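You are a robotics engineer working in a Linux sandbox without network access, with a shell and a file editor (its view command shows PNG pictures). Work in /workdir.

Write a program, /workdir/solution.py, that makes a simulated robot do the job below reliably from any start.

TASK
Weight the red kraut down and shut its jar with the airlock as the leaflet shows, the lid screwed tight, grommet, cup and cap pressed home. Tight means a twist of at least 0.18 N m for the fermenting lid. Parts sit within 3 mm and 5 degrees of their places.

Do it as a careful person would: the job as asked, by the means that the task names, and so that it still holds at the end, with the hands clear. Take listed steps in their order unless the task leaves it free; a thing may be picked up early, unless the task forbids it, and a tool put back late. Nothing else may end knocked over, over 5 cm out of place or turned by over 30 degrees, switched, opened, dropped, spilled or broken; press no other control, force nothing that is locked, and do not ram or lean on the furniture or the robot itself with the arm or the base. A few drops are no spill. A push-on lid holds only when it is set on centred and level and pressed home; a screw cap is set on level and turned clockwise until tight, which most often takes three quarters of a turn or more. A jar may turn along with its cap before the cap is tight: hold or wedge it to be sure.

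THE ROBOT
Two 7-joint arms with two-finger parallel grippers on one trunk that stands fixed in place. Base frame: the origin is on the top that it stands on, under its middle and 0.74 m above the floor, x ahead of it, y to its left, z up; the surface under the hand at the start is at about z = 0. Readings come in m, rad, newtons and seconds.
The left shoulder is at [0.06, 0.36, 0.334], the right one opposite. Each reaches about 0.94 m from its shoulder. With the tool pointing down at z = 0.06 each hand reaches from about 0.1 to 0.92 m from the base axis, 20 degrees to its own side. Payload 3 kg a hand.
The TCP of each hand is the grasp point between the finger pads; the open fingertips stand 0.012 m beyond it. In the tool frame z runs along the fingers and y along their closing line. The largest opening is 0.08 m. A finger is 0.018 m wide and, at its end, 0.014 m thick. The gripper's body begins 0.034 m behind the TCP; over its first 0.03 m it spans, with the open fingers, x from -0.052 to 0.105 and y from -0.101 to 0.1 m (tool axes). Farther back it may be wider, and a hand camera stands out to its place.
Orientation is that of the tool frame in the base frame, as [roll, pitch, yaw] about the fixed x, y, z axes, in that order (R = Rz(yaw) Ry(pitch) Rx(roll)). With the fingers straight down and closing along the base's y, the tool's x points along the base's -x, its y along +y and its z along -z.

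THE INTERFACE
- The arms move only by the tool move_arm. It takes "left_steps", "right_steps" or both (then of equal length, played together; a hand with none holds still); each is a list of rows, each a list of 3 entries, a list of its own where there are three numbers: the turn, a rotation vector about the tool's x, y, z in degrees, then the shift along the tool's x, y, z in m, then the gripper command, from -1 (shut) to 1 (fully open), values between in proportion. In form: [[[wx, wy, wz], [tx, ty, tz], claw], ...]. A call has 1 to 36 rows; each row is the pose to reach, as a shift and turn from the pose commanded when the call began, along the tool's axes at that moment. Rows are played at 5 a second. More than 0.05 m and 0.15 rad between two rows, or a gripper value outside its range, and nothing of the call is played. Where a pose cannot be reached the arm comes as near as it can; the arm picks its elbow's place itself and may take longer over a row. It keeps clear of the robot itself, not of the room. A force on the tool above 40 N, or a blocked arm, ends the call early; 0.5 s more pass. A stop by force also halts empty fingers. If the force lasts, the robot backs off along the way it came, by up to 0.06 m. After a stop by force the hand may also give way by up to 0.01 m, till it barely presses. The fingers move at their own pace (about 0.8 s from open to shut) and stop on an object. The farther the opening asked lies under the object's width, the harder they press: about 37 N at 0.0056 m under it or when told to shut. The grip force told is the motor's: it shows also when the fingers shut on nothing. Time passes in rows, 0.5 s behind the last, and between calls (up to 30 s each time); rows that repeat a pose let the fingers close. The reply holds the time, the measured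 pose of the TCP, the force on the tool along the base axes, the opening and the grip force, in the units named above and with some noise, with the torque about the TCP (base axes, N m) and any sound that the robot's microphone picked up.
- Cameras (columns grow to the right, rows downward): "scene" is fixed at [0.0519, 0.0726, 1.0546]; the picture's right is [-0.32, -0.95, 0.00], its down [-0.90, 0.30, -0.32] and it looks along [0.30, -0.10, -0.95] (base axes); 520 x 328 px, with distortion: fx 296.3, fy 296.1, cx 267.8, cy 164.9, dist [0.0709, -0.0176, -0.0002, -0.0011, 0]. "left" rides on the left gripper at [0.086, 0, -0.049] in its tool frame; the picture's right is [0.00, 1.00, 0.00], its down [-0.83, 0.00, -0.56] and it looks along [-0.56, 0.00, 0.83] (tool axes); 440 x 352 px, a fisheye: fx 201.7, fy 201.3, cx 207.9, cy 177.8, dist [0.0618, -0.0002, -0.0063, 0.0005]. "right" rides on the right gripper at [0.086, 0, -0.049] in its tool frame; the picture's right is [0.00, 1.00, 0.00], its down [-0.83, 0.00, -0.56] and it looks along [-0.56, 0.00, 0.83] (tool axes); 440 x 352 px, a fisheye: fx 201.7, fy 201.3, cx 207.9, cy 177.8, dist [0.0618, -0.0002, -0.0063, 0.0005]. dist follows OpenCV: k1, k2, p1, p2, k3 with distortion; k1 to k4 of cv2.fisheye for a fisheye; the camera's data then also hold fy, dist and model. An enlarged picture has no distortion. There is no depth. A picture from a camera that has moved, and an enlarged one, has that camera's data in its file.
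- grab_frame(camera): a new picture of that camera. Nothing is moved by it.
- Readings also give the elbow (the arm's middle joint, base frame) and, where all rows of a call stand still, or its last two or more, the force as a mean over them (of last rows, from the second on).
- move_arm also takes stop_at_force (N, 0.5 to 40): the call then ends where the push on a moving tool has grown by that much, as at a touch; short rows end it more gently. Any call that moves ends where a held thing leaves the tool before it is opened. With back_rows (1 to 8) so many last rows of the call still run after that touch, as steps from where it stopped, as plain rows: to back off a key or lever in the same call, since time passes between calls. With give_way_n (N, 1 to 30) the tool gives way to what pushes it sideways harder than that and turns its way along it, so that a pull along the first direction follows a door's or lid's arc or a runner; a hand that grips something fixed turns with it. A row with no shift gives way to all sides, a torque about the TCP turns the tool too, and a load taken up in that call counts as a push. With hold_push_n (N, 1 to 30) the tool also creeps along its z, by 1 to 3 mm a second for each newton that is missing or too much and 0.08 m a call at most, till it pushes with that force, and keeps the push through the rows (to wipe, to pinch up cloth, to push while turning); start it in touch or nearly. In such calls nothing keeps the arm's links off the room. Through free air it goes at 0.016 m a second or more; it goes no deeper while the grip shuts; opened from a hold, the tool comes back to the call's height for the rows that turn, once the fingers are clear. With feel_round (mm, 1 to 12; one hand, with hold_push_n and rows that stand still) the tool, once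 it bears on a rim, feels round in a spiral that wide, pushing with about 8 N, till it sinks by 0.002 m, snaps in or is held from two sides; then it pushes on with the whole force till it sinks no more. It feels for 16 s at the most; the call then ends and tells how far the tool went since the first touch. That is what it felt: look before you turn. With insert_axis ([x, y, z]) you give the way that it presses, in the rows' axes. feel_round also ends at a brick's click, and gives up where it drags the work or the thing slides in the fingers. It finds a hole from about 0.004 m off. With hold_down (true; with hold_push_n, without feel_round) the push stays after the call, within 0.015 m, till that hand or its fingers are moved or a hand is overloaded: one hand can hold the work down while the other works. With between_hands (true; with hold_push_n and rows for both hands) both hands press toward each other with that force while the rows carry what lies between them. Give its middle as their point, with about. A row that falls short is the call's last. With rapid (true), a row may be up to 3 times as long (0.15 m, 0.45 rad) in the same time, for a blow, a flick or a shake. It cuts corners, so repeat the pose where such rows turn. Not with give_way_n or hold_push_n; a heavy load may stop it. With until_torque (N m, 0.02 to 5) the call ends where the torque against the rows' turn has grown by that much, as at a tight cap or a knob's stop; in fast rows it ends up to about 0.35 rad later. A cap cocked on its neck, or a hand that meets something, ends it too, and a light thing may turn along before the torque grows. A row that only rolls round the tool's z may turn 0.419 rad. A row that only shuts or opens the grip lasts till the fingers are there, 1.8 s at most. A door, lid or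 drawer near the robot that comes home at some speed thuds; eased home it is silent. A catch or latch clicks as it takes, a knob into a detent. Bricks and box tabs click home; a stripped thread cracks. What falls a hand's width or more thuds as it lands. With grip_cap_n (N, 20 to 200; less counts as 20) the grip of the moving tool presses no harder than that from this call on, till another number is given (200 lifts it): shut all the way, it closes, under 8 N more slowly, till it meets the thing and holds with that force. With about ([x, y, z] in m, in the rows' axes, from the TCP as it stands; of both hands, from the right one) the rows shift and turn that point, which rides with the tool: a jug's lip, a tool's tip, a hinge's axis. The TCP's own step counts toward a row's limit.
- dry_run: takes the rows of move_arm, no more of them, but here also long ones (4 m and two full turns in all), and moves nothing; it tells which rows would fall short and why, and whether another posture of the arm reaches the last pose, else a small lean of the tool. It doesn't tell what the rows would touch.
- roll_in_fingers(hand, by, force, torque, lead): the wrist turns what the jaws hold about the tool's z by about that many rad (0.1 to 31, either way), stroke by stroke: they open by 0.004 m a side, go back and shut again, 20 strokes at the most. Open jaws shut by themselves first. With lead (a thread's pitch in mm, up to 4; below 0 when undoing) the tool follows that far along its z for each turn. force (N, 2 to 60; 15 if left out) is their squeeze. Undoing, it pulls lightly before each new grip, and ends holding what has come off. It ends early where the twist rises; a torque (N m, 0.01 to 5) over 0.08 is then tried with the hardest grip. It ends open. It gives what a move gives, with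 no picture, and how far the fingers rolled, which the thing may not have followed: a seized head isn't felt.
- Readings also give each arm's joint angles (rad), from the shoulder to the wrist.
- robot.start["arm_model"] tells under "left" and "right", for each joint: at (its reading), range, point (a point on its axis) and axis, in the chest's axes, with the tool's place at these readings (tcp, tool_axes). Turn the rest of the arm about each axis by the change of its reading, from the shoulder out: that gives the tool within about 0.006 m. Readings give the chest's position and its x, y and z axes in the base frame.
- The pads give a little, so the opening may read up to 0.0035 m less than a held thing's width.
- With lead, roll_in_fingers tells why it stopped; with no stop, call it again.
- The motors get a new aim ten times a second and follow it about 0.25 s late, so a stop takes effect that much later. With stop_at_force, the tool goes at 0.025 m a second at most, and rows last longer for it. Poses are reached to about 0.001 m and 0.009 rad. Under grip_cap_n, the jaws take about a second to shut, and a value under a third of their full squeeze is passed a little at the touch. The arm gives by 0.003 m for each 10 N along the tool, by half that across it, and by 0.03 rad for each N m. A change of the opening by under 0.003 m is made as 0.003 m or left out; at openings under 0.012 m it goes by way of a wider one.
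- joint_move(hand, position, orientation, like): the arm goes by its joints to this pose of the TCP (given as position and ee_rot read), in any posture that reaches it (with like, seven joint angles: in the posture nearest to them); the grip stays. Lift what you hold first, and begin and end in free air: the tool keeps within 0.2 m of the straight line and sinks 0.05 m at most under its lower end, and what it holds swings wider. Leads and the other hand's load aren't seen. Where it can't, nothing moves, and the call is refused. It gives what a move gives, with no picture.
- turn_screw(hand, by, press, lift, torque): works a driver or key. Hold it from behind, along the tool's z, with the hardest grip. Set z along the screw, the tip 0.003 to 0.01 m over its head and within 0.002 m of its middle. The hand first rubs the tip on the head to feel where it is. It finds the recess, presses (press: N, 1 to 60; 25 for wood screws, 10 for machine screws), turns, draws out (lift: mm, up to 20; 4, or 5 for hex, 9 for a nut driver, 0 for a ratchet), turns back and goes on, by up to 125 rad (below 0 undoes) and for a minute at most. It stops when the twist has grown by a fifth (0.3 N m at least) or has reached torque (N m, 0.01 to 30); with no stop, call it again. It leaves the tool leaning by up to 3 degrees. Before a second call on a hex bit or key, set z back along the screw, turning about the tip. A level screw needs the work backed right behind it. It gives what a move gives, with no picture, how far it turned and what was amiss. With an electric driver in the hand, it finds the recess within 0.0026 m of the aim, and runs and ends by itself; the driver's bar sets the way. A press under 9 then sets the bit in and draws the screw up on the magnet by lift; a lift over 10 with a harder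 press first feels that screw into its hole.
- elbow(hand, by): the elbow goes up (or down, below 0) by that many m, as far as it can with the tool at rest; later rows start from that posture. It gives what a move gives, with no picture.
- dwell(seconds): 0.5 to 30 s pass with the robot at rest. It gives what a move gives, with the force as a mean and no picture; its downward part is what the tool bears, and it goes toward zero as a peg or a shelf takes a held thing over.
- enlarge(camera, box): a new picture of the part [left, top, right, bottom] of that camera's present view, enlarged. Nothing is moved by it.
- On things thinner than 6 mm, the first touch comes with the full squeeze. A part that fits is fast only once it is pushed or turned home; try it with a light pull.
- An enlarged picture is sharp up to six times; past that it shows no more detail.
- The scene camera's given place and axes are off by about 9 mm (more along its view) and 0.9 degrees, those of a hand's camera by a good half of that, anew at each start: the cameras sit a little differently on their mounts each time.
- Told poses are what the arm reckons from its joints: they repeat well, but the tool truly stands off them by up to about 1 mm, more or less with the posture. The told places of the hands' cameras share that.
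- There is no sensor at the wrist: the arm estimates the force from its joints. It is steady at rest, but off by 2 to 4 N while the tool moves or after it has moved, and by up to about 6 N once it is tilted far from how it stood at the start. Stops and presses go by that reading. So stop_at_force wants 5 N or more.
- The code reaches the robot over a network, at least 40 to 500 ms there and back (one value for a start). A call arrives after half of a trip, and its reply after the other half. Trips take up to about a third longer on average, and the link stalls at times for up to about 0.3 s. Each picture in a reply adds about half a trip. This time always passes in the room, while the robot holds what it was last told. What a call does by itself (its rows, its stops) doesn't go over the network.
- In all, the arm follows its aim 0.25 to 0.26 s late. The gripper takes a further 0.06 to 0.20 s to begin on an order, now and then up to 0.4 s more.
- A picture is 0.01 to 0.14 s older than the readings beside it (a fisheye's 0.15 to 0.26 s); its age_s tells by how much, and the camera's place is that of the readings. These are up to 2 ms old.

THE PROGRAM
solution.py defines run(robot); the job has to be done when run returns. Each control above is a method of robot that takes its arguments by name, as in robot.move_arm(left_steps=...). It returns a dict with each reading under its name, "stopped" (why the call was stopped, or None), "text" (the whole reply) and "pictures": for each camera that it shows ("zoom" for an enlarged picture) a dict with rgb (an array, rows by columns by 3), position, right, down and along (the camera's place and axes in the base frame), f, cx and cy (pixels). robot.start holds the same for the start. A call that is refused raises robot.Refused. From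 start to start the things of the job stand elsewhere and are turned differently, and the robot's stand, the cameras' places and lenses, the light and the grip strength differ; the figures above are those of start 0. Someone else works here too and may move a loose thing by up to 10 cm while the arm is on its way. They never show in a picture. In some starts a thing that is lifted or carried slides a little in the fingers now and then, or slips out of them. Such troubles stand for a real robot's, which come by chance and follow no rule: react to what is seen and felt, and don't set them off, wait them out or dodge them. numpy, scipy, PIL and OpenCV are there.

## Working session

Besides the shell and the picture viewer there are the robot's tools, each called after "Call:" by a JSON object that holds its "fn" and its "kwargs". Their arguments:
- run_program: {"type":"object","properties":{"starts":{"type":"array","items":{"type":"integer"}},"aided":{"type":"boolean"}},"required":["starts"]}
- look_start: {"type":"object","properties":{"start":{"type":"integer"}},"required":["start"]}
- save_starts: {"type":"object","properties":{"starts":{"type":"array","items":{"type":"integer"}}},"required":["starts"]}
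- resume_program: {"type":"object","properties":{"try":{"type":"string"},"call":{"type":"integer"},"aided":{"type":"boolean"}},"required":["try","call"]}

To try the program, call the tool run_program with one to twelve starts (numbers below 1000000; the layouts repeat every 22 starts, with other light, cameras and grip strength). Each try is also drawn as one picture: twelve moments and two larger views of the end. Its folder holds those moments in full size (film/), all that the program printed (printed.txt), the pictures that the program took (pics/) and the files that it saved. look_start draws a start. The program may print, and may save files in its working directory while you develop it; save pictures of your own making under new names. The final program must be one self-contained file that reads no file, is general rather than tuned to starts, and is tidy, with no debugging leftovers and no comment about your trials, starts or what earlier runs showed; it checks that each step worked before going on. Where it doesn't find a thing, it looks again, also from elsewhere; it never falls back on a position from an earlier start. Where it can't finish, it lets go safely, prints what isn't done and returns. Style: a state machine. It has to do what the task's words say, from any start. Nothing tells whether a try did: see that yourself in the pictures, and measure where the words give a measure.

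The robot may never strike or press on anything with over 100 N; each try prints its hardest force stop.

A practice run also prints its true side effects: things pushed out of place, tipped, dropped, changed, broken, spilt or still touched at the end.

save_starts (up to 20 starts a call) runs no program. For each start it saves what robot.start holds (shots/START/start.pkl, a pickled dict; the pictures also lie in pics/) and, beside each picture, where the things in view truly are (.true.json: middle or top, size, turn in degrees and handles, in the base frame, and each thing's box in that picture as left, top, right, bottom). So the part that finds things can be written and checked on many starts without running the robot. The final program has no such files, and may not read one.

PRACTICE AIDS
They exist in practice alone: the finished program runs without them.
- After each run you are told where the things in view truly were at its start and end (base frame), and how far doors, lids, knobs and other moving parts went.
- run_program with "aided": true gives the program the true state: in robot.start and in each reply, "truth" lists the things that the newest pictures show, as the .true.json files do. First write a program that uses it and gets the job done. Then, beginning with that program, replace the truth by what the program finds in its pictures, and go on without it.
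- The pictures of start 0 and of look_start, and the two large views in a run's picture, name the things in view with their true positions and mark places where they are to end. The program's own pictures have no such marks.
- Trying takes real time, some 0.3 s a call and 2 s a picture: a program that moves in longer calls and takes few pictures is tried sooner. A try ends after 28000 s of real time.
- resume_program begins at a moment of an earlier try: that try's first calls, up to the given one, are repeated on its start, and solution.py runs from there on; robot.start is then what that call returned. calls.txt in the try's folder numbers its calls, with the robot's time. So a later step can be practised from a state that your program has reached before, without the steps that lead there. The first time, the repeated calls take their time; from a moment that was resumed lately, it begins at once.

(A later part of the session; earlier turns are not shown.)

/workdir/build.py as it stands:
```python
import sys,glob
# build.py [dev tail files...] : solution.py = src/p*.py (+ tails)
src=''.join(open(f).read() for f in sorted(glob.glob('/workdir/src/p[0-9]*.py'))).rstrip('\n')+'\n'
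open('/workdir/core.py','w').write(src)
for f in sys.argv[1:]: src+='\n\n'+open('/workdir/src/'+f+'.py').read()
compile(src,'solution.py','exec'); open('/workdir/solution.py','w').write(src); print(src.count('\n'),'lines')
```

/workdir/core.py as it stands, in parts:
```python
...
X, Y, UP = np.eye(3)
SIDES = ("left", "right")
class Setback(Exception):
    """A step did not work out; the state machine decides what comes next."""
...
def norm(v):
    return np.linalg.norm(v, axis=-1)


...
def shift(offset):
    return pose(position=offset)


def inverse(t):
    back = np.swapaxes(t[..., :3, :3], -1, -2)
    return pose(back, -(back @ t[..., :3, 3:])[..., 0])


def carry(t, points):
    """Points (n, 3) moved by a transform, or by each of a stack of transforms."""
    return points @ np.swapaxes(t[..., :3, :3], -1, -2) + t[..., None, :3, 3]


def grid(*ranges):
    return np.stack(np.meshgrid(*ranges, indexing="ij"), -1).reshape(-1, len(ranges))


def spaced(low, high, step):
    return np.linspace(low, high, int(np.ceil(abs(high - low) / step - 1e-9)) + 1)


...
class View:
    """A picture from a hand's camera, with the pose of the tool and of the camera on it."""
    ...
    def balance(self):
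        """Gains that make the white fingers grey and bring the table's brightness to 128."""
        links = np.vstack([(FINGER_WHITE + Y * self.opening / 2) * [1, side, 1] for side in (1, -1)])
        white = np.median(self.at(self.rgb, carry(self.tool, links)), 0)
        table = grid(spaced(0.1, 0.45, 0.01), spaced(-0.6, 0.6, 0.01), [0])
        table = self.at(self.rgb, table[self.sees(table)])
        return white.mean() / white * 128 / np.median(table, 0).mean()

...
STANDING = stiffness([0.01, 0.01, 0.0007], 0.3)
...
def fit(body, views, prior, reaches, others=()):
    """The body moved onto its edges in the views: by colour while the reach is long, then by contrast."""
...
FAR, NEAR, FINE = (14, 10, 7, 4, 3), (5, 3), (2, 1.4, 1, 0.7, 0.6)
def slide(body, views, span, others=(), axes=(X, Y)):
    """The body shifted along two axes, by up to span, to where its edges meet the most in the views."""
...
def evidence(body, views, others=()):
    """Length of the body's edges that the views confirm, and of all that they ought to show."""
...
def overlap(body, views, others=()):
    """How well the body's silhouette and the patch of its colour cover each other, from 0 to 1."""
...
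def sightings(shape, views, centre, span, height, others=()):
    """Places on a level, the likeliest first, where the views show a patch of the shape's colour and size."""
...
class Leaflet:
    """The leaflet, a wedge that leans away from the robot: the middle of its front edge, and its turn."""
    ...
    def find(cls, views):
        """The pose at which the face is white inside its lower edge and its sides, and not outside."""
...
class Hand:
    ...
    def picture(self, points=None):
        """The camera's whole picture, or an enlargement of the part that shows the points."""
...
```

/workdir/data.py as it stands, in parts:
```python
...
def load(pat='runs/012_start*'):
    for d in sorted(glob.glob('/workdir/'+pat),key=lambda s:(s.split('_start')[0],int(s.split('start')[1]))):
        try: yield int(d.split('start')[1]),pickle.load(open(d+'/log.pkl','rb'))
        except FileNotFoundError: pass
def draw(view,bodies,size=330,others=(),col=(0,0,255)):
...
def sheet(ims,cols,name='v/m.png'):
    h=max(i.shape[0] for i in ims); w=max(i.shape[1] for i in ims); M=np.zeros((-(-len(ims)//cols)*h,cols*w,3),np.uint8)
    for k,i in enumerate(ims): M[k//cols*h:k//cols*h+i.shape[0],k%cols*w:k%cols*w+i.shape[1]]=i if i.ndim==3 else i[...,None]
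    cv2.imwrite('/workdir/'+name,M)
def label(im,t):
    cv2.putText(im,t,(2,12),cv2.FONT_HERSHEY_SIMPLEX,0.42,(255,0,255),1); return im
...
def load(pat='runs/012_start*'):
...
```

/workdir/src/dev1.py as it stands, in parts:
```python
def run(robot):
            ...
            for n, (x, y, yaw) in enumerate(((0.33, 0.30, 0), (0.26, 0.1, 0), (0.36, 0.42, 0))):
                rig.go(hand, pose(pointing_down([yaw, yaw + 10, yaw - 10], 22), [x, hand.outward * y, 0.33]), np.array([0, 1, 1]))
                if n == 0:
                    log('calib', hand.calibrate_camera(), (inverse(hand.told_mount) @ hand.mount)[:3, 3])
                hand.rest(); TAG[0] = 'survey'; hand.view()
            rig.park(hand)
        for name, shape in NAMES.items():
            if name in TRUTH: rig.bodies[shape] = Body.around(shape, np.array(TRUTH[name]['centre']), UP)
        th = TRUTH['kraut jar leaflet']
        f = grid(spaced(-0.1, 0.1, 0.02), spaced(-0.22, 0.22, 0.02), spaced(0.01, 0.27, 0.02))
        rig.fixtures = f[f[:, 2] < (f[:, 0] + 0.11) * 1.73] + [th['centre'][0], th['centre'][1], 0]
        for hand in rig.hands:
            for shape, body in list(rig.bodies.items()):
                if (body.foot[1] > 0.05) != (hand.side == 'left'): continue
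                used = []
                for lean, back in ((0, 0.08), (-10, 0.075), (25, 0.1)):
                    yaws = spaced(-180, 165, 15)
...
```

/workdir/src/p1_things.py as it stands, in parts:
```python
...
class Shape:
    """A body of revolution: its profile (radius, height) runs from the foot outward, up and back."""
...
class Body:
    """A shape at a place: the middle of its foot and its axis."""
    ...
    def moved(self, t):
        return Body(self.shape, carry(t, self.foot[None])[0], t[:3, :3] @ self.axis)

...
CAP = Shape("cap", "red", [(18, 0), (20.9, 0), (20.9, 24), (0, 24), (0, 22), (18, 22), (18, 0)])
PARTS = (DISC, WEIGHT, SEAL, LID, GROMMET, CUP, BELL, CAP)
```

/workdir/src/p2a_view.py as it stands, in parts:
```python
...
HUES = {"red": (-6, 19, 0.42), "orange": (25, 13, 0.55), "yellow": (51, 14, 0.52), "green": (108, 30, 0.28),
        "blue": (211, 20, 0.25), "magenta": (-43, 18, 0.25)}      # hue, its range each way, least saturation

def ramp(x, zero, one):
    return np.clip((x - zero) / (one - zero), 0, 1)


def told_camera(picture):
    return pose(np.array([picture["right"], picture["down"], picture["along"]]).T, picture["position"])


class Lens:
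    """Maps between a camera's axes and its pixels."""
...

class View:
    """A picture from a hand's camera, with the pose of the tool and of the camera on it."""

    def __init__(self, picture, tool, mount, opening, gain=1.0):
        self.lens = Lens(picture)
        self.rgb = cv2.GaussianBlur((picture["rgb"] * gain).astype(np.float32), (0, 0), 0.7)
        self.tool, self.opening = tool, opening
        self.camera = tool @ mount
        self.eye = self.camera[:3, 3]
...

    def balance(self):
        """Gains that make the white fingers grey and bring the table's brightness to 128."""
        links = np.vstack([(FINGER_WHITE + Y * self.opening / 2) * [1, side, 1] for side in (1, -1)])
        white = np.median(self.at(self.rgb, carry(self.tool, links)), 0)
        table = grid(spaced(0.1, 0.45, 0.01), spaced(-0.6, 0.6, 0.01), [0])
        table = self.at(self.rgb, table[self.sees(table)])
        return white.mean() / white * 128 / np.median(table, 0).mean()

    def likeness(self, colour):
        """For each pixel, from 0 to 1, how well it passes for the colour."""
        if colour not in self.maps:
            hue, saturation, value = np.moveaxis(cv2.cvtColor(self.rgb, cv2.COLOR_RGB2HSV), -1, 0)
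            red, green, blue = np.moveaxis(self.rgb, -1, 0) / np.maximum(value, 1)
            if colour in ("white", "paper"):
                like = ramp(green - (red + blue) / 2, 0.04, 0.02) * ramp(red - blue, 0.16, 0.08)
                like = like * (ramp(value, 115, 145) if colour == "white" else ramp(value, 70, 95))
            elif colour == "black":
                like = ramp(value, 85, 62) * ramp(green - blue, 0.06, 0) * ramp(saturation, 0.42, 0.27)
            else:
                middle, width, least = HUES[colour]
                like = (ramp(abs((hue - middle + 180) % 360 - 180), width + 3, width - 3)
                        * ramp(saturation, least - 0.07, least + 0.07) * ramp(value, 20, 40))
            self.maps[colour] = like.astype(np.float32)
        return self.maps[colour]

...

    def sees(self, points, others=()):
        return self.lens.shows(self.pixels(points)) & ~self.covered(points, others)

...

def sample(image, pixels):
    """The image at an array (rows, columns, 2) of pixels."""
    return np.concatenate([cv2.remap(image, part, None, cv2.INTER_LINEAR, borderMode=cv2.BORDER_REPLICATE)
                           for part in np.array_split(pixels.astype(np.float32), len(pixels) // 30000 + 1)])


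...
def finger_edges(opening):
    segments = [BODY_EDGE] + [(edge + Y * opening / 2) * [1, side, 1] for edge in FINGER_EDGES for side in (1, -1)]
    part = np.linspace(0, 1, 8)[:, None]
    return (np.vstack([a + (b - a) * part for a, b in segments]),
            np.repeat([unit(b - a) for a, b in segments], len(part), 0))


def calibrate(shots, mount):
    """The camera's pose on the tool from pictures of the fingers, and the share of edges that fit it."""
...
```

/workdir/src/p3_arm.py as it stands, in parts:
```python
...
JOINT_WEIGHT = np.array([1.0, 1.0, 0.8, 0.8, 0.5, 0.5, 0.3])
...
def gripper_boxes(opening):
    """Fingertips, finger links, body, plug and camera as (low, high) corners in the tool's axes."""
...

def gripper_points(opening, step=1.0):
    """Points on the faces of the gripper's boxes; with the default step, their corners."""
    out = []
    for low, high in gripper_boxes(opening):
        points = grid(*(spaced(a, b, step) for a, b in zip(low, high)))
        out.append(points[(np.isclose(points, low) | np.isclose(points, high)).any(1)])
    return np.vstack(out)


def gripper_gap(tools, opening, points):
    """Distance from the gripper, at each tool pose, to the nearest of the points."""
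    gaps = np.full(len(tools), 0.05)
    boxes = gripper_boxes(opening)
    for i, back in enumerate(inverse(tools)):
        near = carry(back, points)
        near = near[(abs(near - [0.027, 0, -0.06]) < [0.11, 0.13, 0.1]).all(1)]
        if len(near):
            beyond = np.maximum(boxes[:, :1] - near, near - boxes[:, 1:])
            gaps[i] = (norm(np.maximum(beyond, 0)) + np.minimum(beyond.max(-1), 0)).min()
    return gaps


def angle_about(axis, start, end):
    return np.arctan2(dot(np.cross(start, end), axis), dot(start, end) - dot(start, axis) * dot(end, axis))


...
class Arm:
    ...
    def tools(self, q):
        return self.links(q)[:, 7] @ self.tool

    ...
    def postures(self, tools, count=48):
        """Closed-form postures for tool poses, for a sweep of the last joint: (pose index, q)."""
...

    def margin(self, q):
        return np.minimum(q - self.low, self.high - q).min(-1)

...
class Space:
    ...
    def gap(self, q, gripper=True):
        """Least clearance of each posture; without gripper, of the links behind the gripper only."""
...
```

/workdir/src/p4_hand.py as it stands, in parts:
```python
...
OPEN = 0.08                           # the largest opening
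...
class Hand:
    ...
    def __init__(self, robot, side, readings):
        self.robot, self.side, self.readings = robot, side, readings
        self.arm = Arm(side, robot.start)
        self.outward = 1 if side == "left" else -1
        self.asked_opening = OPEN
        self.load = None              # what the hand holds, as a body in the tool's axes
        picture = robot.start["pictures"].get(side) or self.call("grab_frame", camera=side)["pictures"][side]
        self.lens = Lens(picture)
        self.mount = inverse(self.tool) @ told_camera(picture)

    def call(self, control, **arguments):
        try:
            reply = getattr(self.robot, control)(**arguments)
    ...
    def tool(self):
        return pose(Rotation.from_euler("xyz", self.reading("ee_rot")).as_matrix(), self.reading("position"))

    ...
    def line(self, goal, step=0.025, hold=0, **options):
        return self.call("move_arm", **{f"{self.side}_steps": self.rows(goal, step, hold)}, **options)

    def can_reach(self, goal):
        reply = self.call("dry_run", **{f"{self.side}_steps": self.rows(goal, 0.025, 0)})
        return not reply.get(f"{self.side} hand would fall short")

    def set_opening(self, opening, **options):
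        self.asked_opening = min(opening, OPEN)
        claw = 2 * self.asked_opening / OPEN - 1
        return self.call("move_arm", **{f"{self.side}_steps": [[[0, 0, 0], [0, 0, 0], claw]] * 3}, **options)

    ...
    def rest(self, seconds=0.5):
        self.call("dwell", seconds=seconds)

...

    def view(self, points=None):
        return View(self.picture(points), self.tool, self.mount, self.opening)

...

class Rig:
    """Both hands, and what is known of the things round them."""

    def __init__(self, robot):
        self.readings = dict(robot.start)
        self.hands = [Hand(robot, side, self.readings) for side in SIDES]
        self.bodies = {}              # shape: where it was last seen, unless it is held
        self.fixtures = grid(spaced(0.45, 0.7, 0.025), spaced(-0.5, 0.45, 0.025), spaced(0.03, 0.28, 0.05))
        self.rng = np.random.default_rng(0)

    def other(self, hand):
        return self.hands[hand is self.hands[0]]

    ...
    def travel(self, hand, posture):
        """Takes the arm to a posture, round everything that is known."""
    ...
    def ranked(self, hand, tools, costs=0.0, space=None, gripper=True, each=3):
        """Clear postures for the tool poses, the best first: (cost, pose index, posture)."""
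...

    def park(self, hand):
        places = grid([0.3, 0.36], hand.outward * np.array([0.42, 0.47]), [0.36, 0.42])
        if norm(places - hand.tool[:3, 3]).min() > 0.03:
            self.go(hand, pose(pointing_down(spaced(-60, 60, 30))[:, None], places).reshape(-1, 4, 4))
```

```bash
cd /workdir && python3 - <<'E'
from data import *
ok=[];bad=[]
for k,L in load('runs/01[0-3]_start*'):
    for s,q0,g,q1 in L.get('hops',[]):
        if q1 is None: bad.append((k,s,q0,g))
        else: ok.append(np.r_[g,abs(q1-g).max()])
ok=np.array(ok); print(len(ok),ok.min(0),ok.max(0))
print(ok[abs(ok[:,4])>1.6])
seen=set()
for k,s,q0,g in bad:
    key=(k,s,tuple(q0.round(1)))
    if key in seen: continue
    seen.add(key); print(k,s,q0,g)
E
```

```text
642 [-1.59 -1.31 -1.4   2.08 -2.54 -0.51 -3.22  0.  ] [1.28 1.15 1.69 2.97 2.61 1.62 1.74 0.42]
[[-0.5  -0.39  1.    2.79 -1.88  0.05 -0.16  0.06]
 [-0.63 -0.25  1.35  2.87 -2.49 -0.41 -0.16  0.02]
 [ 0.38 -0.06  0.04  2.96 -2.45 -0.28  1.05  0.21]
 [-1.33  0.23  1.55  2.81  2.51 -0.4   0.03  0.03]
 [-0.23 -0.    0.66  2.89  2.39 -0.37 -0.88  0.2 ]
 [ 0.05 -0.02  0.45  2.92  2.45 -0.25 -1.18  0.42]
 [-0.74  0.26  1.63  2.78  2.51 -0.46  0.17  0.05]
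 [-0.1  -0.03  0.35  2.87 -2.52 -0.31  1.23  0.3 ]
 [-0.76  0.3   1.12  2.63  2.51 -0.46  0.4   0.03]
 [-0.34  0.17  0.78  2.71  2.48 -0.34 -0.65  0.06]
 [ 0.05  0.06  0.46  2.79  2.44 -0.23 -1.69  0.19]
 [-1.19  0.26  1.6   2.78  2.51 -0.45  0.21  0.03]
 [ 0.58 -0.05  0.05  2.88  2.54 -0.28 -1.41  0.35]
 [-0.7   0.18  1.31  2.85  2.57 -0.47  0.12  0.01]
 [-0.76  0.33  1.09  2.57  2.51 -0.5   0.35  0.01]
 [-0.5   0.21  0.89  2.65  2.49 -0.39 -0.72  0.01]
 [-0.24  0.09  0.69  2.73  2.46 -0.27 -1.78  0.15]
 [-0.58  0.27  1.5   2.73  2.51 -0.47  0.44  0.01]
 [ 0.32  0.03  0.81  2.8   2.54 -0.34 -1.18  0.09]
 [-0.27  0.2   0.79  2.64  2.11  0.07  0.89  0.02]
 [-0.8   0.27  1.17  2.59  2.61 -0.5   1.09  0.02]
 [-0.53  0.17  0.99  2.66  2.56 -0.42 -0.19  0.01]
 [-0.29  0.08  0.84  2.72  2.49 -0.35 -1.46  0.08]
 [-1.07  0.27  1.27  2.7   2.51 -0.44 -0.53  0.04]
 [-0.24  0.04 -0.14  2.82 -2.47 -0.27  1.33  0.1 ]
 [-0.1   0.2   1.37  2.87  2.56 -0.47  0.26  0.01]
 [-0.29  0.34  1.44  2.87  1.91 -0.13  0.32  0.02]
 [-1.1   0.47  1.52  2.78  1.68  0.03  0.42  0.02]
 [-1.12  0.25  1.46  2.76  2.51 -0.43  0.4   0.03]
 [ 0.01  0.02  0.57  2.85  2.48 -0.3  -1.13  0.14]
 [-0.32  0.29  1.2   2.6   2.55 -0.51 -0.44  0.03]
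 [-0.2   0.06  1.21  2.76  2.5  -0.29 -1.78  0.11]
 [-0.05  0.2   1.33  2.87  2.57 -0.46  0.26  0.02]
 [-0.08 -0.18  1.14  2.88  1.73  0.07  0.28  0.02]
 [-1.12  0.24  1.5   2.77  2.52 -0.42 -1.13  0.01]
 [-0.    0.04 -0.25  2.82 -2.54 -0.33  1.    0.23]
 [-0.63  0.26  1.55  2.75  2.52 -0.46  0.44  0.03]
 [-0.03 -0.07  0.35  2.89 -2.47 -0.27  1.51  0.08]
 [-0.32  0.18  1.48  2.9   2.55 -0.46  0.17  0.01]
 [-1.16  0.25  1.44  2.75  2.52 -0.43  0.07  0.01]
 [-0.01  0.02  0.55  2.85  2.47 -0.29 -1.18  0.18]
 [-0.48  0.29  1.34  2.66  2.52 -0.49 -0.16  0.02]
 [ 0.11  0.03  0.91  2.78  2.54 -0.3  -1.55  0.08]
 [-0.53 -0.07  0.71  2.7  -1.71  0.04 -1.02  0.05]
 [-1.51 -0.28  1.45  2.79 -2.5  -0.47 -1.18  0.04]
 [-1.04 -0.19  0.85  2.86 -2.47 -0.38  0.1   0.  ]
 [-0.57 -0.09  0.28  2.92 -2.47 -0.29  1.42  0.09]
 [-0.06  0.13  0.88  2.75  1.61  0.13  0.68  0.07]
 [-0.52  0.24  1.6   2.81  2.51 -0.41  0.63  0.02]
 [ 0.52  0.03  0.83  2.86  2.49 -0.33 -0.9   0.2 ]
 [ 0.5  -0.13  0.24  2.89  1.68 -0.14 -0.57  0.06]
 [-0.51  0.12  1.25  2.82  2.58 -0.47 -0.3   0.03]
 [ 0.52  0.28 -1.1   2.67 -2.49 -0.42  0.4   0.05]
 [-0.03  0.12  0.02  2.76  2.46 -0.27 -1.18  0.07]
 [-0.13  0.22  1.39  2.86  2.54 -0.49  0.26  0.01]
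 [-0.03 -0.18  1.45  2.83  2.12  0.27  0.02  0.01]
 [-0.67 -0.07  1.23  2.78  2.02  0.54 -0.69  0.05]
 [-1.33  0.24  1.57  2.8   2.51 -0.42 -0.48  0.03]
 [-0.45 -0.04  0.01  2.92 -2.44 -0.26  1.23  0.06]
 [-0.38  0.29  1.34  2.66  2.51 -0.49  0.21  0.03]
 [ 0.17  0.05  0.99  2.78  2.48 -0.33 -1.37  0.08]
 [-1.59 -0.23  1.44  2.87 -2.48 -0.38 -0.25  0.05]
 [ 0.14  0.19  1.24  2.85  2.55 -0.47  0.12  0.01]
 [-0.15 -0.27  1.2   2.89  2.06  0.13 -0.15  0.01]
 [-0.38 -0.43  1.19  2.7   1.68  0.48 -0.88  0.04]
 [-0.52  0.27  1.3   2.69  2.51 -0.46 -0.99  0.01]
 [ 0.31  0.03 -0.08  2.81 -2.52 -0.27  1.47  0.2 ]
 [-0.91 -0.24  1.4   2.86 -2.49 -0.4   0.4   0.06]
 [-0.76 -0.32  1.37  2.88 -2.46 -0.37 -1.09  0.02]
 [-0.61 -0.45  1.03  2.8  -1.85  0.07 -0.98  0.04]
 [-0.71  0.28  1.37  2.68  2.52 -0.49  0.96  0.01]
 [-0.27  0.01  0.91  2.8   2.49 -0.45 -0.22  0.06]
 [ 0.09  0.07  0.78  2.76  2.49 -0.37 -1.13  0.1 ]
 [ 0.99  0.24 -1.4   2.77 -2.51 -0.4  -0.21  0.03]
 [-0.39  0.05 -0.28  2.85 -2.44 -0.29  1.    0.12]
 [-0.12  0.29  1.24  2.66  2.51 -0.47  0.12  0.02]
 [ 0.6   0.05  0.72  2.79  2.44 -0.29 -1.41  0.06]
 [-0.96  0.28  1.26  2.67  2.51 -0.46 -0.44  0.03]
 [-0.02  0.04 -0.22  2.8  -2.51 -0.27  1.51  0.06]
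 [-0.58  0.27  1.5   2.73  2.52 -0.47 -0.34  0.03]
 [-0.06 -0.05  0.4   2.87 -2.5  -0.27  1.56  0.11]
 [ 1.09  0.2  -1.4   2.83 -2.51 -0.34 -0.39  0.04]
 [ 0.04  0.09 -0.55  2.82 -2.32 -0.37  0.23  0.01]
 [-0.54  0.07 -0.09  2.9  -2.39 -0.26  0.72  0.1 ]]
2 left [-0.37 -0.34  0.63  2.72  1.23  0.48 -0.08] [-0.69  0.14  1.37  2.88  2.56 -0.44 -0.07]
3 left [-0.08 -0.32  0.66  2.73  1.26  0.47 -0.04] [-0.07  0.16  1.41  2.89  2.56 -0.45  0.07]
3 left [-0.84  0.76  1.63  2.87 -0.05  0.87  0.48] [-1.1   1.12  1.68  2.97 -1.07  1.46  0.72]
3 left [-1.02  1.12  1.7   2.84 -0.81  1.4   0.5 ] [-0.97  1.38  1.62  2.96 -1.21  1.73  0.68]
4 left [-0.04 -0.17  0.64  2.71  1.24  0.53 -0.02] [-0.01  0.16  1.35  2.89  2.57 -0.44  0.07]
6 right [-0.3  -0.3   0.76  2.75 -1.04  0.42  0.69] [-1.07 -0.26  1.16  2.9  -2.53 -0.42  0.82]
6 right [ 0.48 -0.13  0.26  2.9   1.63 -0.14 -0.52] [ 0.76 -0.07  0.07  2.94  2.59 -0.33 -0.99]
6 right [-0.22 -0.27  0.77  2.91 -0.44 -0.27 -1.43] [-0.57 -0.34  1.03  2.91 -1.47 -0.33 -1.88]
9 left [-0.07 -0.34  0.65  2.72  1.26  0.48 -0.05] [-0.08  0.15  1.39  2.88  2.57 -0.45  0.03]
9 right [-1.57 -0.24  1.42  2.88 -2.45 -0.38 -0.3 ] [-0.36 -0.02 -0.11  2.96 -2.41 -0.26  0.91]
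11 left [ 0.08 -0.33  0.56  2.71  1.23  0.48 -0.09] [ 0.17  0.14  1.28  2.88  2.54 -0.44 -0.07]
14 left [-0.76 -0.32  1.37  2.88 -2.47 -0.37 -1.07] [-0.64 -0.38  1.37  2.89 -2.47 -0.34 -2.53]
3 left [ 0.23 -0.44  0.2   2.68  1.32  1.6  -0.72] [ 0.28 -0.1   0.19  2.72  2.23  1.83 -1.09]
```

```bash
cd /workdir && python3 - <<'E'
from data import *
PO=pickle.load(open('v/poses.pkl','rb'))
ims=[]
for k,L in load():
    sv=[s for s in L['store'] if s[0]=='survey']
    G={h:View(*[s for s in sv if s[1]==h][0][2]).balance() for h in SIDES}
    if k in (5,6):
        for s in L['store']:
            if s[0]=='bell': ims.append(label(draw(View(*s[2],G[s[1]]),[],260),f'{k} bell'))
    if k in (1,3,11,17):
        for s in L['store']:
            if s[0]=='cup': ims.append(label(draw(View(*s[2],G[s[1]]),[],260),f'{k} cup'))
sheet(ims,6)
E
```

```text
(no output)
```

View /workdir/v/m.png

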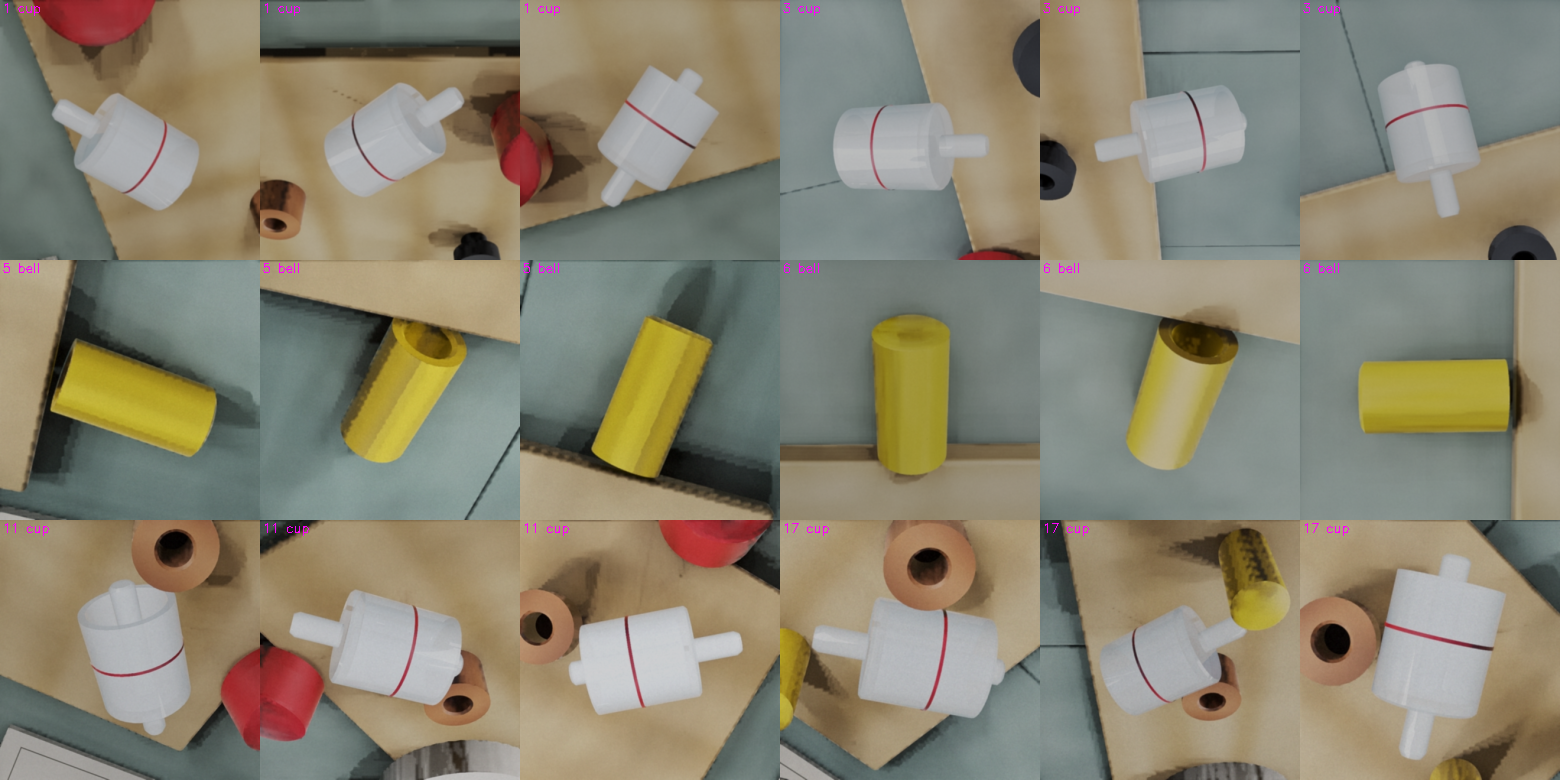

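```bash
cd /workdir && python3 - <<'E'
import re
s=open('src/p2a_view.py').read()
old=s[s.index('class View:'):s.index('def sample(image')]
new='''class Sight:
    """Where a hand's camera looks from: the pose of the tool, and of the camera on it."""

    def __init__(self, lens, tool, mount, opening):
        self.lens, self.tool, self.opening = lens, tool, opening
        self.camera = tool @ mount
        self.eye = self.camera[:3, 3]

'''+old[old.index('    def sees('):].rstrip()+'''


class View(Sight):
    """A picture from a hand's camera."""

    def __init__(self, picture, tool, mount, opening, gain=1.0):
        super().__init__(Lens(picture), tool, mount, opening)
        self.rgb = cv2.GaussianBlur((picture["rgb"] * gain).astype(np.float32), (0, 0), 0.7)
        self.maps = {}

'''+old[old.index('    def balance('):old.index('    def sees(')].rstrip()+'\n\n\n'
s=s.replace(old,new)
s=s.replace('''"magenta": (-43, 18, 0.25)}      # hue''','''"magenta": (-43, 18, 0.25), "brown": (21, 7, 0.38)}      # hue''')
s=s.replace('''            elif colour == "black":''','''            elif colour == "table":
                like = ramp(green - red, 0, 0.03) * ramp(saturation, 0.45, 0.35)
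            elif colour == "black":''')
open('src/p2a_view.py','w').write(s)
s=open('src/p1_things.py').read()
s=s.replace('''PARTS = (''','''STAND = Shape("cup's stand", "brown", [(6.5, 0), (15, 0), (15, 20), (6.5, 20), (6.5, 0)])
PARTS = (''')
open('src/p1_things.py','w').write(s)
E
python3 build.py && cat > /tmp/t_stand.py <<'E'
import sys,time; sys.path.insert(0,'/workdir')
from data import *
ims=[]
for k,L in load():
    sv=[s for s in L['store'] if s[0]=='survey']; th=L['truth']['kraut jar leaflet']
    G={h:View(*[s for s in sv if s[1]==h][0][2]).balance() for h in SIDES}
    V=[View(*s[2],G[s[1]]) for s in sv]; lf=Leaflet.find(V)
    pl=sightings(STAND,V,(0.38,0),(0.3,0.62),0.025,[lf]); out=f'{k} '
    for p in pl:
        t=time.time(); b=fit(slide(Body(STAND,[p[0],p[1],0.01]),V,0.015),V,STANDING,FINE); f,tt=evidence(b,V,[lf])
        out+=f'{b.foot*1e3} q{f/tt:.2f} o{overlap(b,V,[lf]):.2f} | '
    print(out)
    v=V[3]; ims.append(np.hstack([draw(v,[],400),cv2.resize(np.dstack([v.likeness('table')*120,v.likeness('brown')*255,v.likeness('blue')*255]).astype(np.uint8),(400,320))]))
sheet(ims,2)
E
python3 /tmp/t_stand.py
```

```text
995 lines
1 [ 372.27 -193.78   10.7 ] q0.64 o0.54 | [387.95 149.93   9.2 ] q0.31 o0.19 | [394.39 133.13  10.46] q0.43 o0.16 | [360.98 157.18  10.12] q0.34 o0.20 | 
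2 [ 376.17 -179.08   10.21] q0.63 o0.37 | [331.42 179.8    9.99] q0.32 o0.14 | [291.02 152.74   9.58] q0.38 o0.17 | [312.75 207.53  10.02] q0.26 o0.11 | 
3 [ 375.91 -179.09   10.95] q0.69 o0.56 | [368.64 210.6    9.47] q0.37 o0.29 | [327.25 143.86   9.35] q0.43 o0.24 | [313.86 219.66   9.83] q0.40 o0.36 | 
4 [ 372.31 -181.8    10.42] q0.71 o0.55 | [446.24 136.22   9.97] q0.44 o0.24 | [407.07 162.04  10.38] q0.44 o0.27 | [401.08 117.43   9.49] q0.36 o0.19 | 
5 [ 375.1  -178.67    9.87] q0.67 o0.50 | [283.32 159.36   9.36] q0.40 o0.30 | [317.07 222.86   9.92] q0.35 o0.18 | [306.3  217.55  10.26] q0.32 o0.12 | 
6 [ 375.04 -281.32    9.96] q0.69 o0.37 | [418.31 240.73   9.94] q0.41 o0.21 | [393.49 270.95  10.87] q0.40 o0.26 | [384.09 209.38   9.66] q0.36 o0.34 | 
9 [ 368.57 -185.33   11.05] q0.65 o0.34 | [380.36 203.36  10.44] q0.41 o0.21 | [390.17 190.    10.34] q0.39 o0.26 | [359.94 210.84  10.34] q0.41 o0.14 | 
11 [ 375.7  -179.7    10.96] q0.71 o0.56 | [431.22 297.93  10.17] q0.45 o0.44 | [412.59 278.17  10.33] q0.37 o0.28 | [422.88 326.79   9.46] q0.42 o0.41 | 
14 [ 377.42 -280.4     9.38] q0.68 o0.47 | [370.98  33.7   10.27] q0.37 o0.14 | [328.34  26.74   9.84] q0.35 o0.18 | [360.1   54.08   9.33] q0.33 o0.14 | 
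17 [ 377.68 -178.38    9.83] q0.67 o0.58 | [374.43 149.48   9.77] q0.36 o0.26 | [339.04 169.82   9.09] q0.32 o0.13 | [358.64 167.87   9.46] q0.40 o0.13 | 
```

View /workdir/v/m.png

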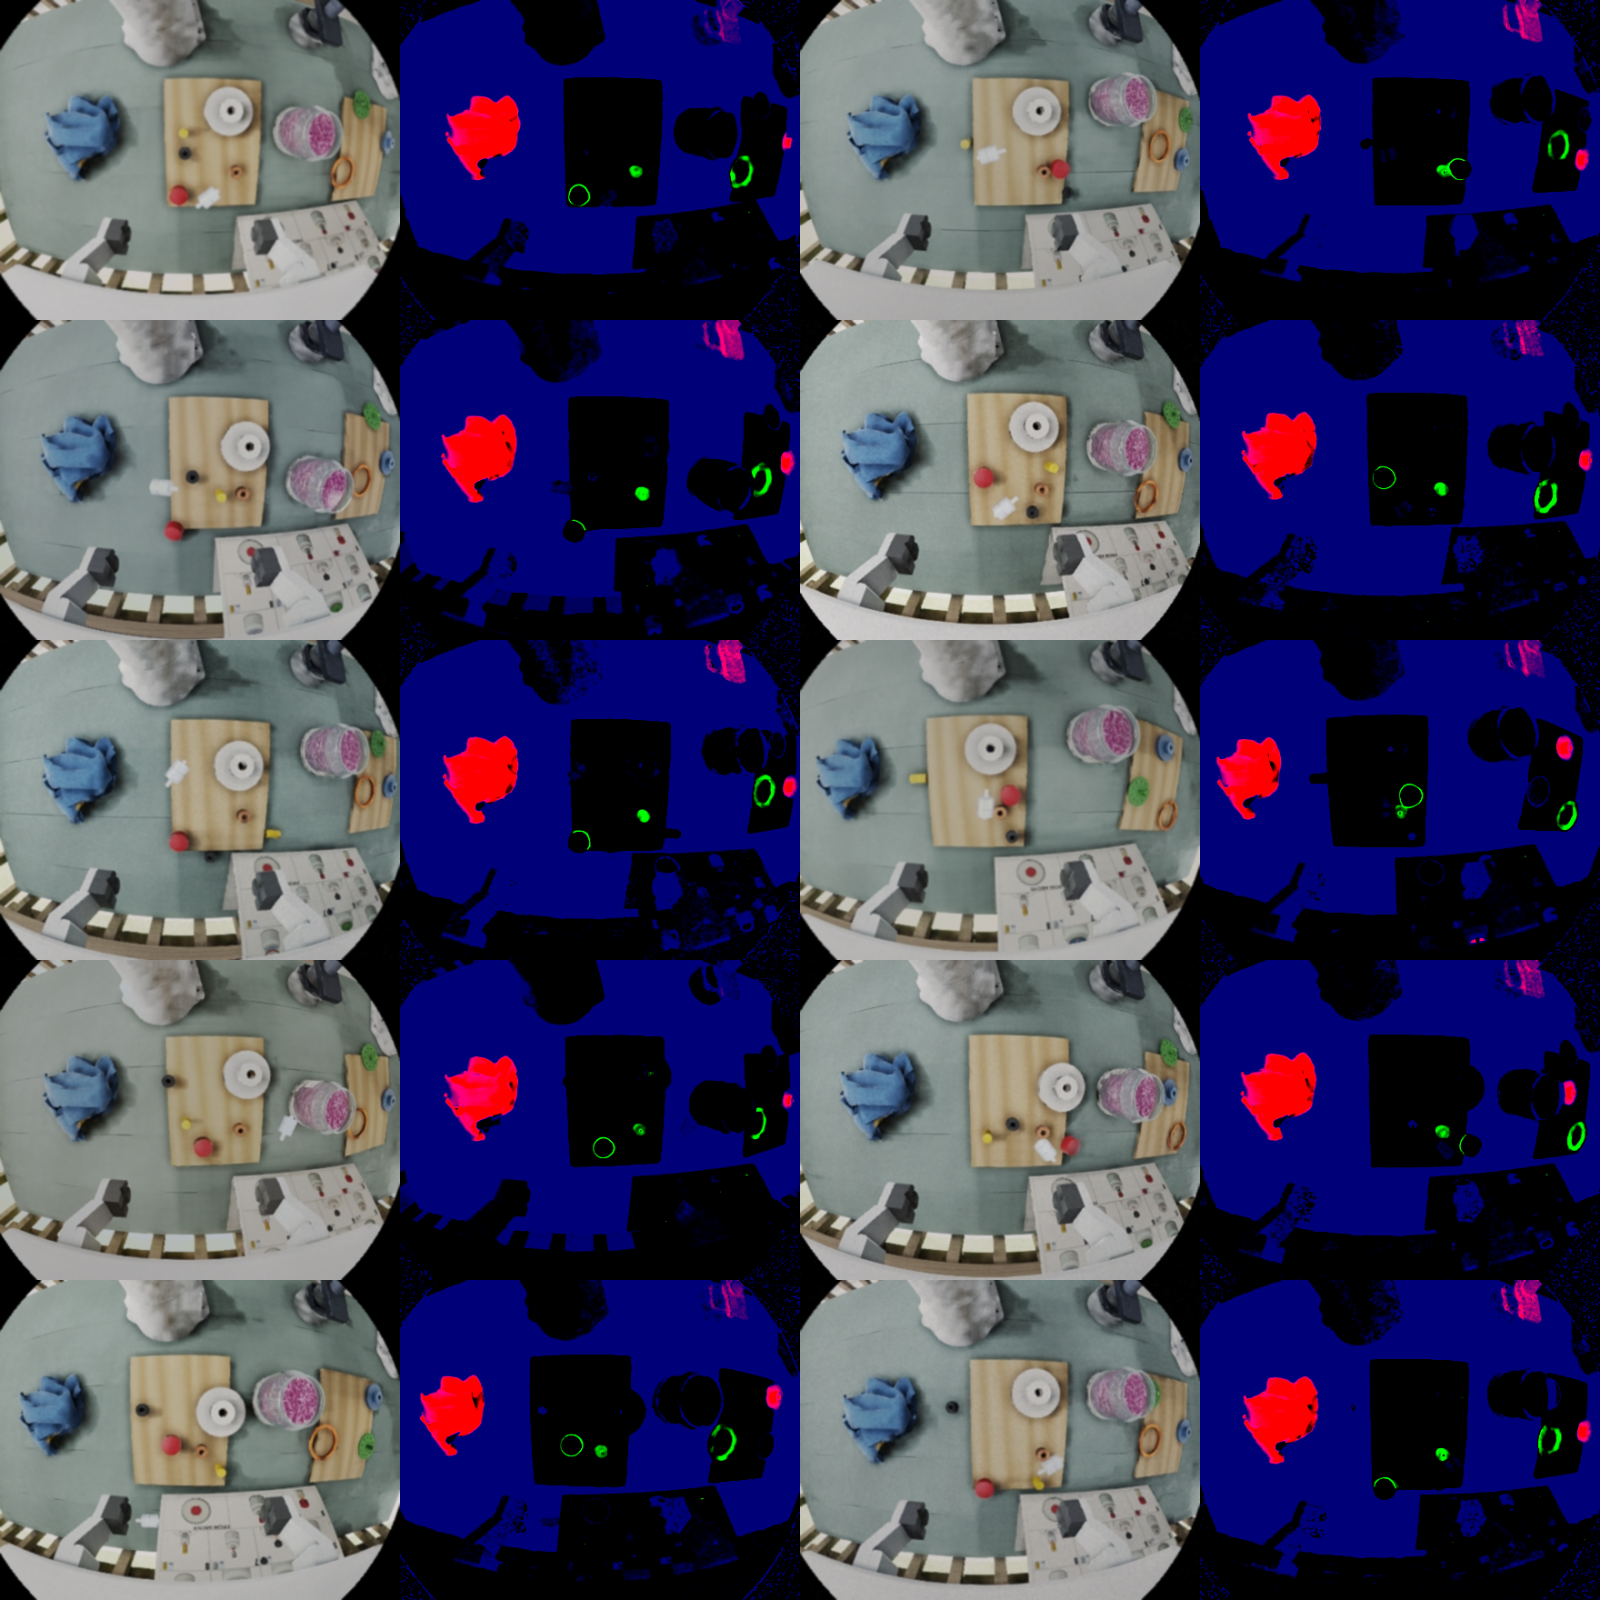

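```bash
cd /workdir && python3 - <<'E'
s=open('src/p3_arm.py').read()
old=s[s.index('def gripper_gap('):s.index('def angle_about(')]
new='''def gripper_gap(tool, opening, points):
    """Distance from the gripper to the nearest of the points, its body counted a little larger."""
    boxes = gripper_boxes(opening)
    near = carry(inverse(tool), points)
    near = near[(abs(near - [0.027, 0, -0.06]) < [0.105, 0.125, 0.095]).all(1)]
    beyond = np.maximum(boxes[:, :1] - near, near - boxes[:, 1:])
    gaps = norm(np.maximum(beyond, 0)) + np.minimum(beyond.max(-1), 0)
    return (gaps - 0.002 * (np.arange(len(boxes)) > 3)[:, None]).min(initial=0.02)


'''
s=s.replace(old,new)
old=s[s.index('def gripper_points('):s.index('def gripper_gap(')]
new='''def gripper_corners(opening):
    """The corners of the gripper's boxes; the first sixteen are the fingertips'."""
    return np.vstack([grid(*box.T) for box in gripper_boxes(opening)])


'''
s=s.replace(old,new)
s=s.replace('''    def margin(self, q):''','''    def nearest(self, tool, like):
        """The posture for a tool pose that is nearest to another, or None if all are far from it."""
        q = self.postures(tool[None], 240)[1]
        apart = norm((q - like) * JOINT_WEIGHT)
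        return q[apart.argmin()] if len(q) and apart.min() < 0.8 else None

    def margin(self, q):''')
open('src/p3_arm.py','w').write(s)

s=open('src/p4_hand.py').read()
s=s.replace('''        self.mount = inverse(self.tool) @ told_camera(picture)
''','''        self.mount = inverse(self.tool) @ told_camera(picture)
        self.gain = 1.0
        self.calibrated = False
''')
s=s.replace('''    def can_reach(self, goal):''','''    def glide(self, goal, step=0.025, within=0.002):
        """A straight move through free air, made good until the tool is within so much of the goal."""
        for _ in range(3):
            reply = self.line(goal, step, **({"stop_at_force": 10} if step < 0.01 else {}))
            if reply["stopped"]:
                raise Setback(f"the {self.side} hand was stopped: {reply['stopped']}")
            miss = norm(self.tool[:3, 3] - goal[:3, 3])
            if miss < within:
                return
        if miss > 0.003:
            raise Setback(f"the {self.side} hand falls short")

    def rise(self, height):
        self.line(shift(UP * height) @ self.tool, 0.015)

    def can_reach(self, goal):''')
old=s[s.index('    def view(self, points=None):'):s.index('class Rig:')]
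new='''    def view(self, body=None):
        """A view of everything, or a close one of a body."""
        points = body and body.middle + 1.3 * body.shape.reach * np.vstack([np.eye(3), -np.eye(3)])
        return View(self.picture(points), self.tool, self.mount, self.opening, self.gain)

    def held(self):
        """Where the load is in the room."""
        return self.load.moved(self.tool)

    def calibrate_camera(self):
        """Finds how the camera really sits on the tool, and its colour cast. Needs the table in view."""
        shots = []
        for opening in (0.012, 0.04, OPEN):
            self.set_opening(opening)
            self.rest()
            shots.append((self.picture(carry(self.tool, finger_edges(max(opening, 0.04))[0])), self.opening))
        mount, share = calibrate(shots, self.mount)
        if share > 0.5:
            self.mount, self.calibrated = mount, True
        self.gain = self.gain * self.view().balance()


'''
s=s.replace(old,new)
s=s.replace('''        self.bodies = {}              # shape: where it was last seen, unless it is held
        self.fixtures = grid(spaced(0.45, 0.7, 0.025), spaced(-0.5, 0.45, 0.025), spaced(0.03, 0.28, 0.05))
''','''        self.bodies = {}              # shape: where it was last seen, unless it is held
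        self.fixtures = grid(spaced(0.45, 0.7, 0.025), spaced(-0.5, 0.45, 0.025), spaced(0.03, 0.28, 0.05))
''')
s=s.replace('''    def park(self, hand):''','''    def approaches(self, hand, tools, starts, costs):
        """Ways to reach tool poses along straight lines from their starts, or from above these.

        Yields (cost, pose index, posture to begin in), the best first."""
        space = self.space(hand)
        for cost, index, posture in itertools.islice(self.ranked(hand, tools, costs, space, False, 2), 150):
            for rise in (0, 0.04, 0.08, 0.12):
                posture = hand.arm.nearest(shift(UP * rise) @ starts[index], posture)
                if posture is None or space.gap(posture[None], False) < 0.005:
                    break
                if space.gap(posture[None]) > 0.005:
                    yield cost, index, posture
                    break

    def approach(self, hands, tools, starts, costs):
        """Takes the hand that suits best to the start for one of the tool poses: (hand, pose index)."""
        ways = [(*way, hand) for hand in hands
                for way in itertools.islice(self.approaches(hand, tools, starts, costs), 4)]
        trouble = Setback("no hand can get there")
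        for _, index, posture, hand in sorted(ways, key=lambda way: way[0]):
            try:
                self.take_turn(hand)
                self.travel(hand, posture)
                if hand.can_reach(tools[index]):
                    hand.glide(starts[index])
                    return hand, index
            except Setback as setback:
                trouble = setback
        raise trouble

    def take_turn(self, hand):
        self.park(self.other(hand))

    def park(self, hand):''')
open('src/p4_hand.py','w').write(s)
E
grep -n "def balance" -A8 src/p2a_view.py
```

```text
106:    def balance(self):
107-        """Gains that make the white fingers grey and bring the table's brightness to 128."""
108-        links = np.vstack([(FINGER_WHITE + Y * self.opening / 2) * [1, side, 1] for side in (1, -1)])
109-        white = np.median(self.at(self.rgb, carry(self.tool, links)), 0)
110-        table = grid(spaced(0.1, 0.45, 0.01), spaced(-0.6, 0.6, 0.01), [0])
111-        table = self.at(self.rgb, table[self.sees(table)])
112-        return white.mean() / white * 128 / np.median(table, 0).mean()
113-
114-    def likeness(self, colour):
```

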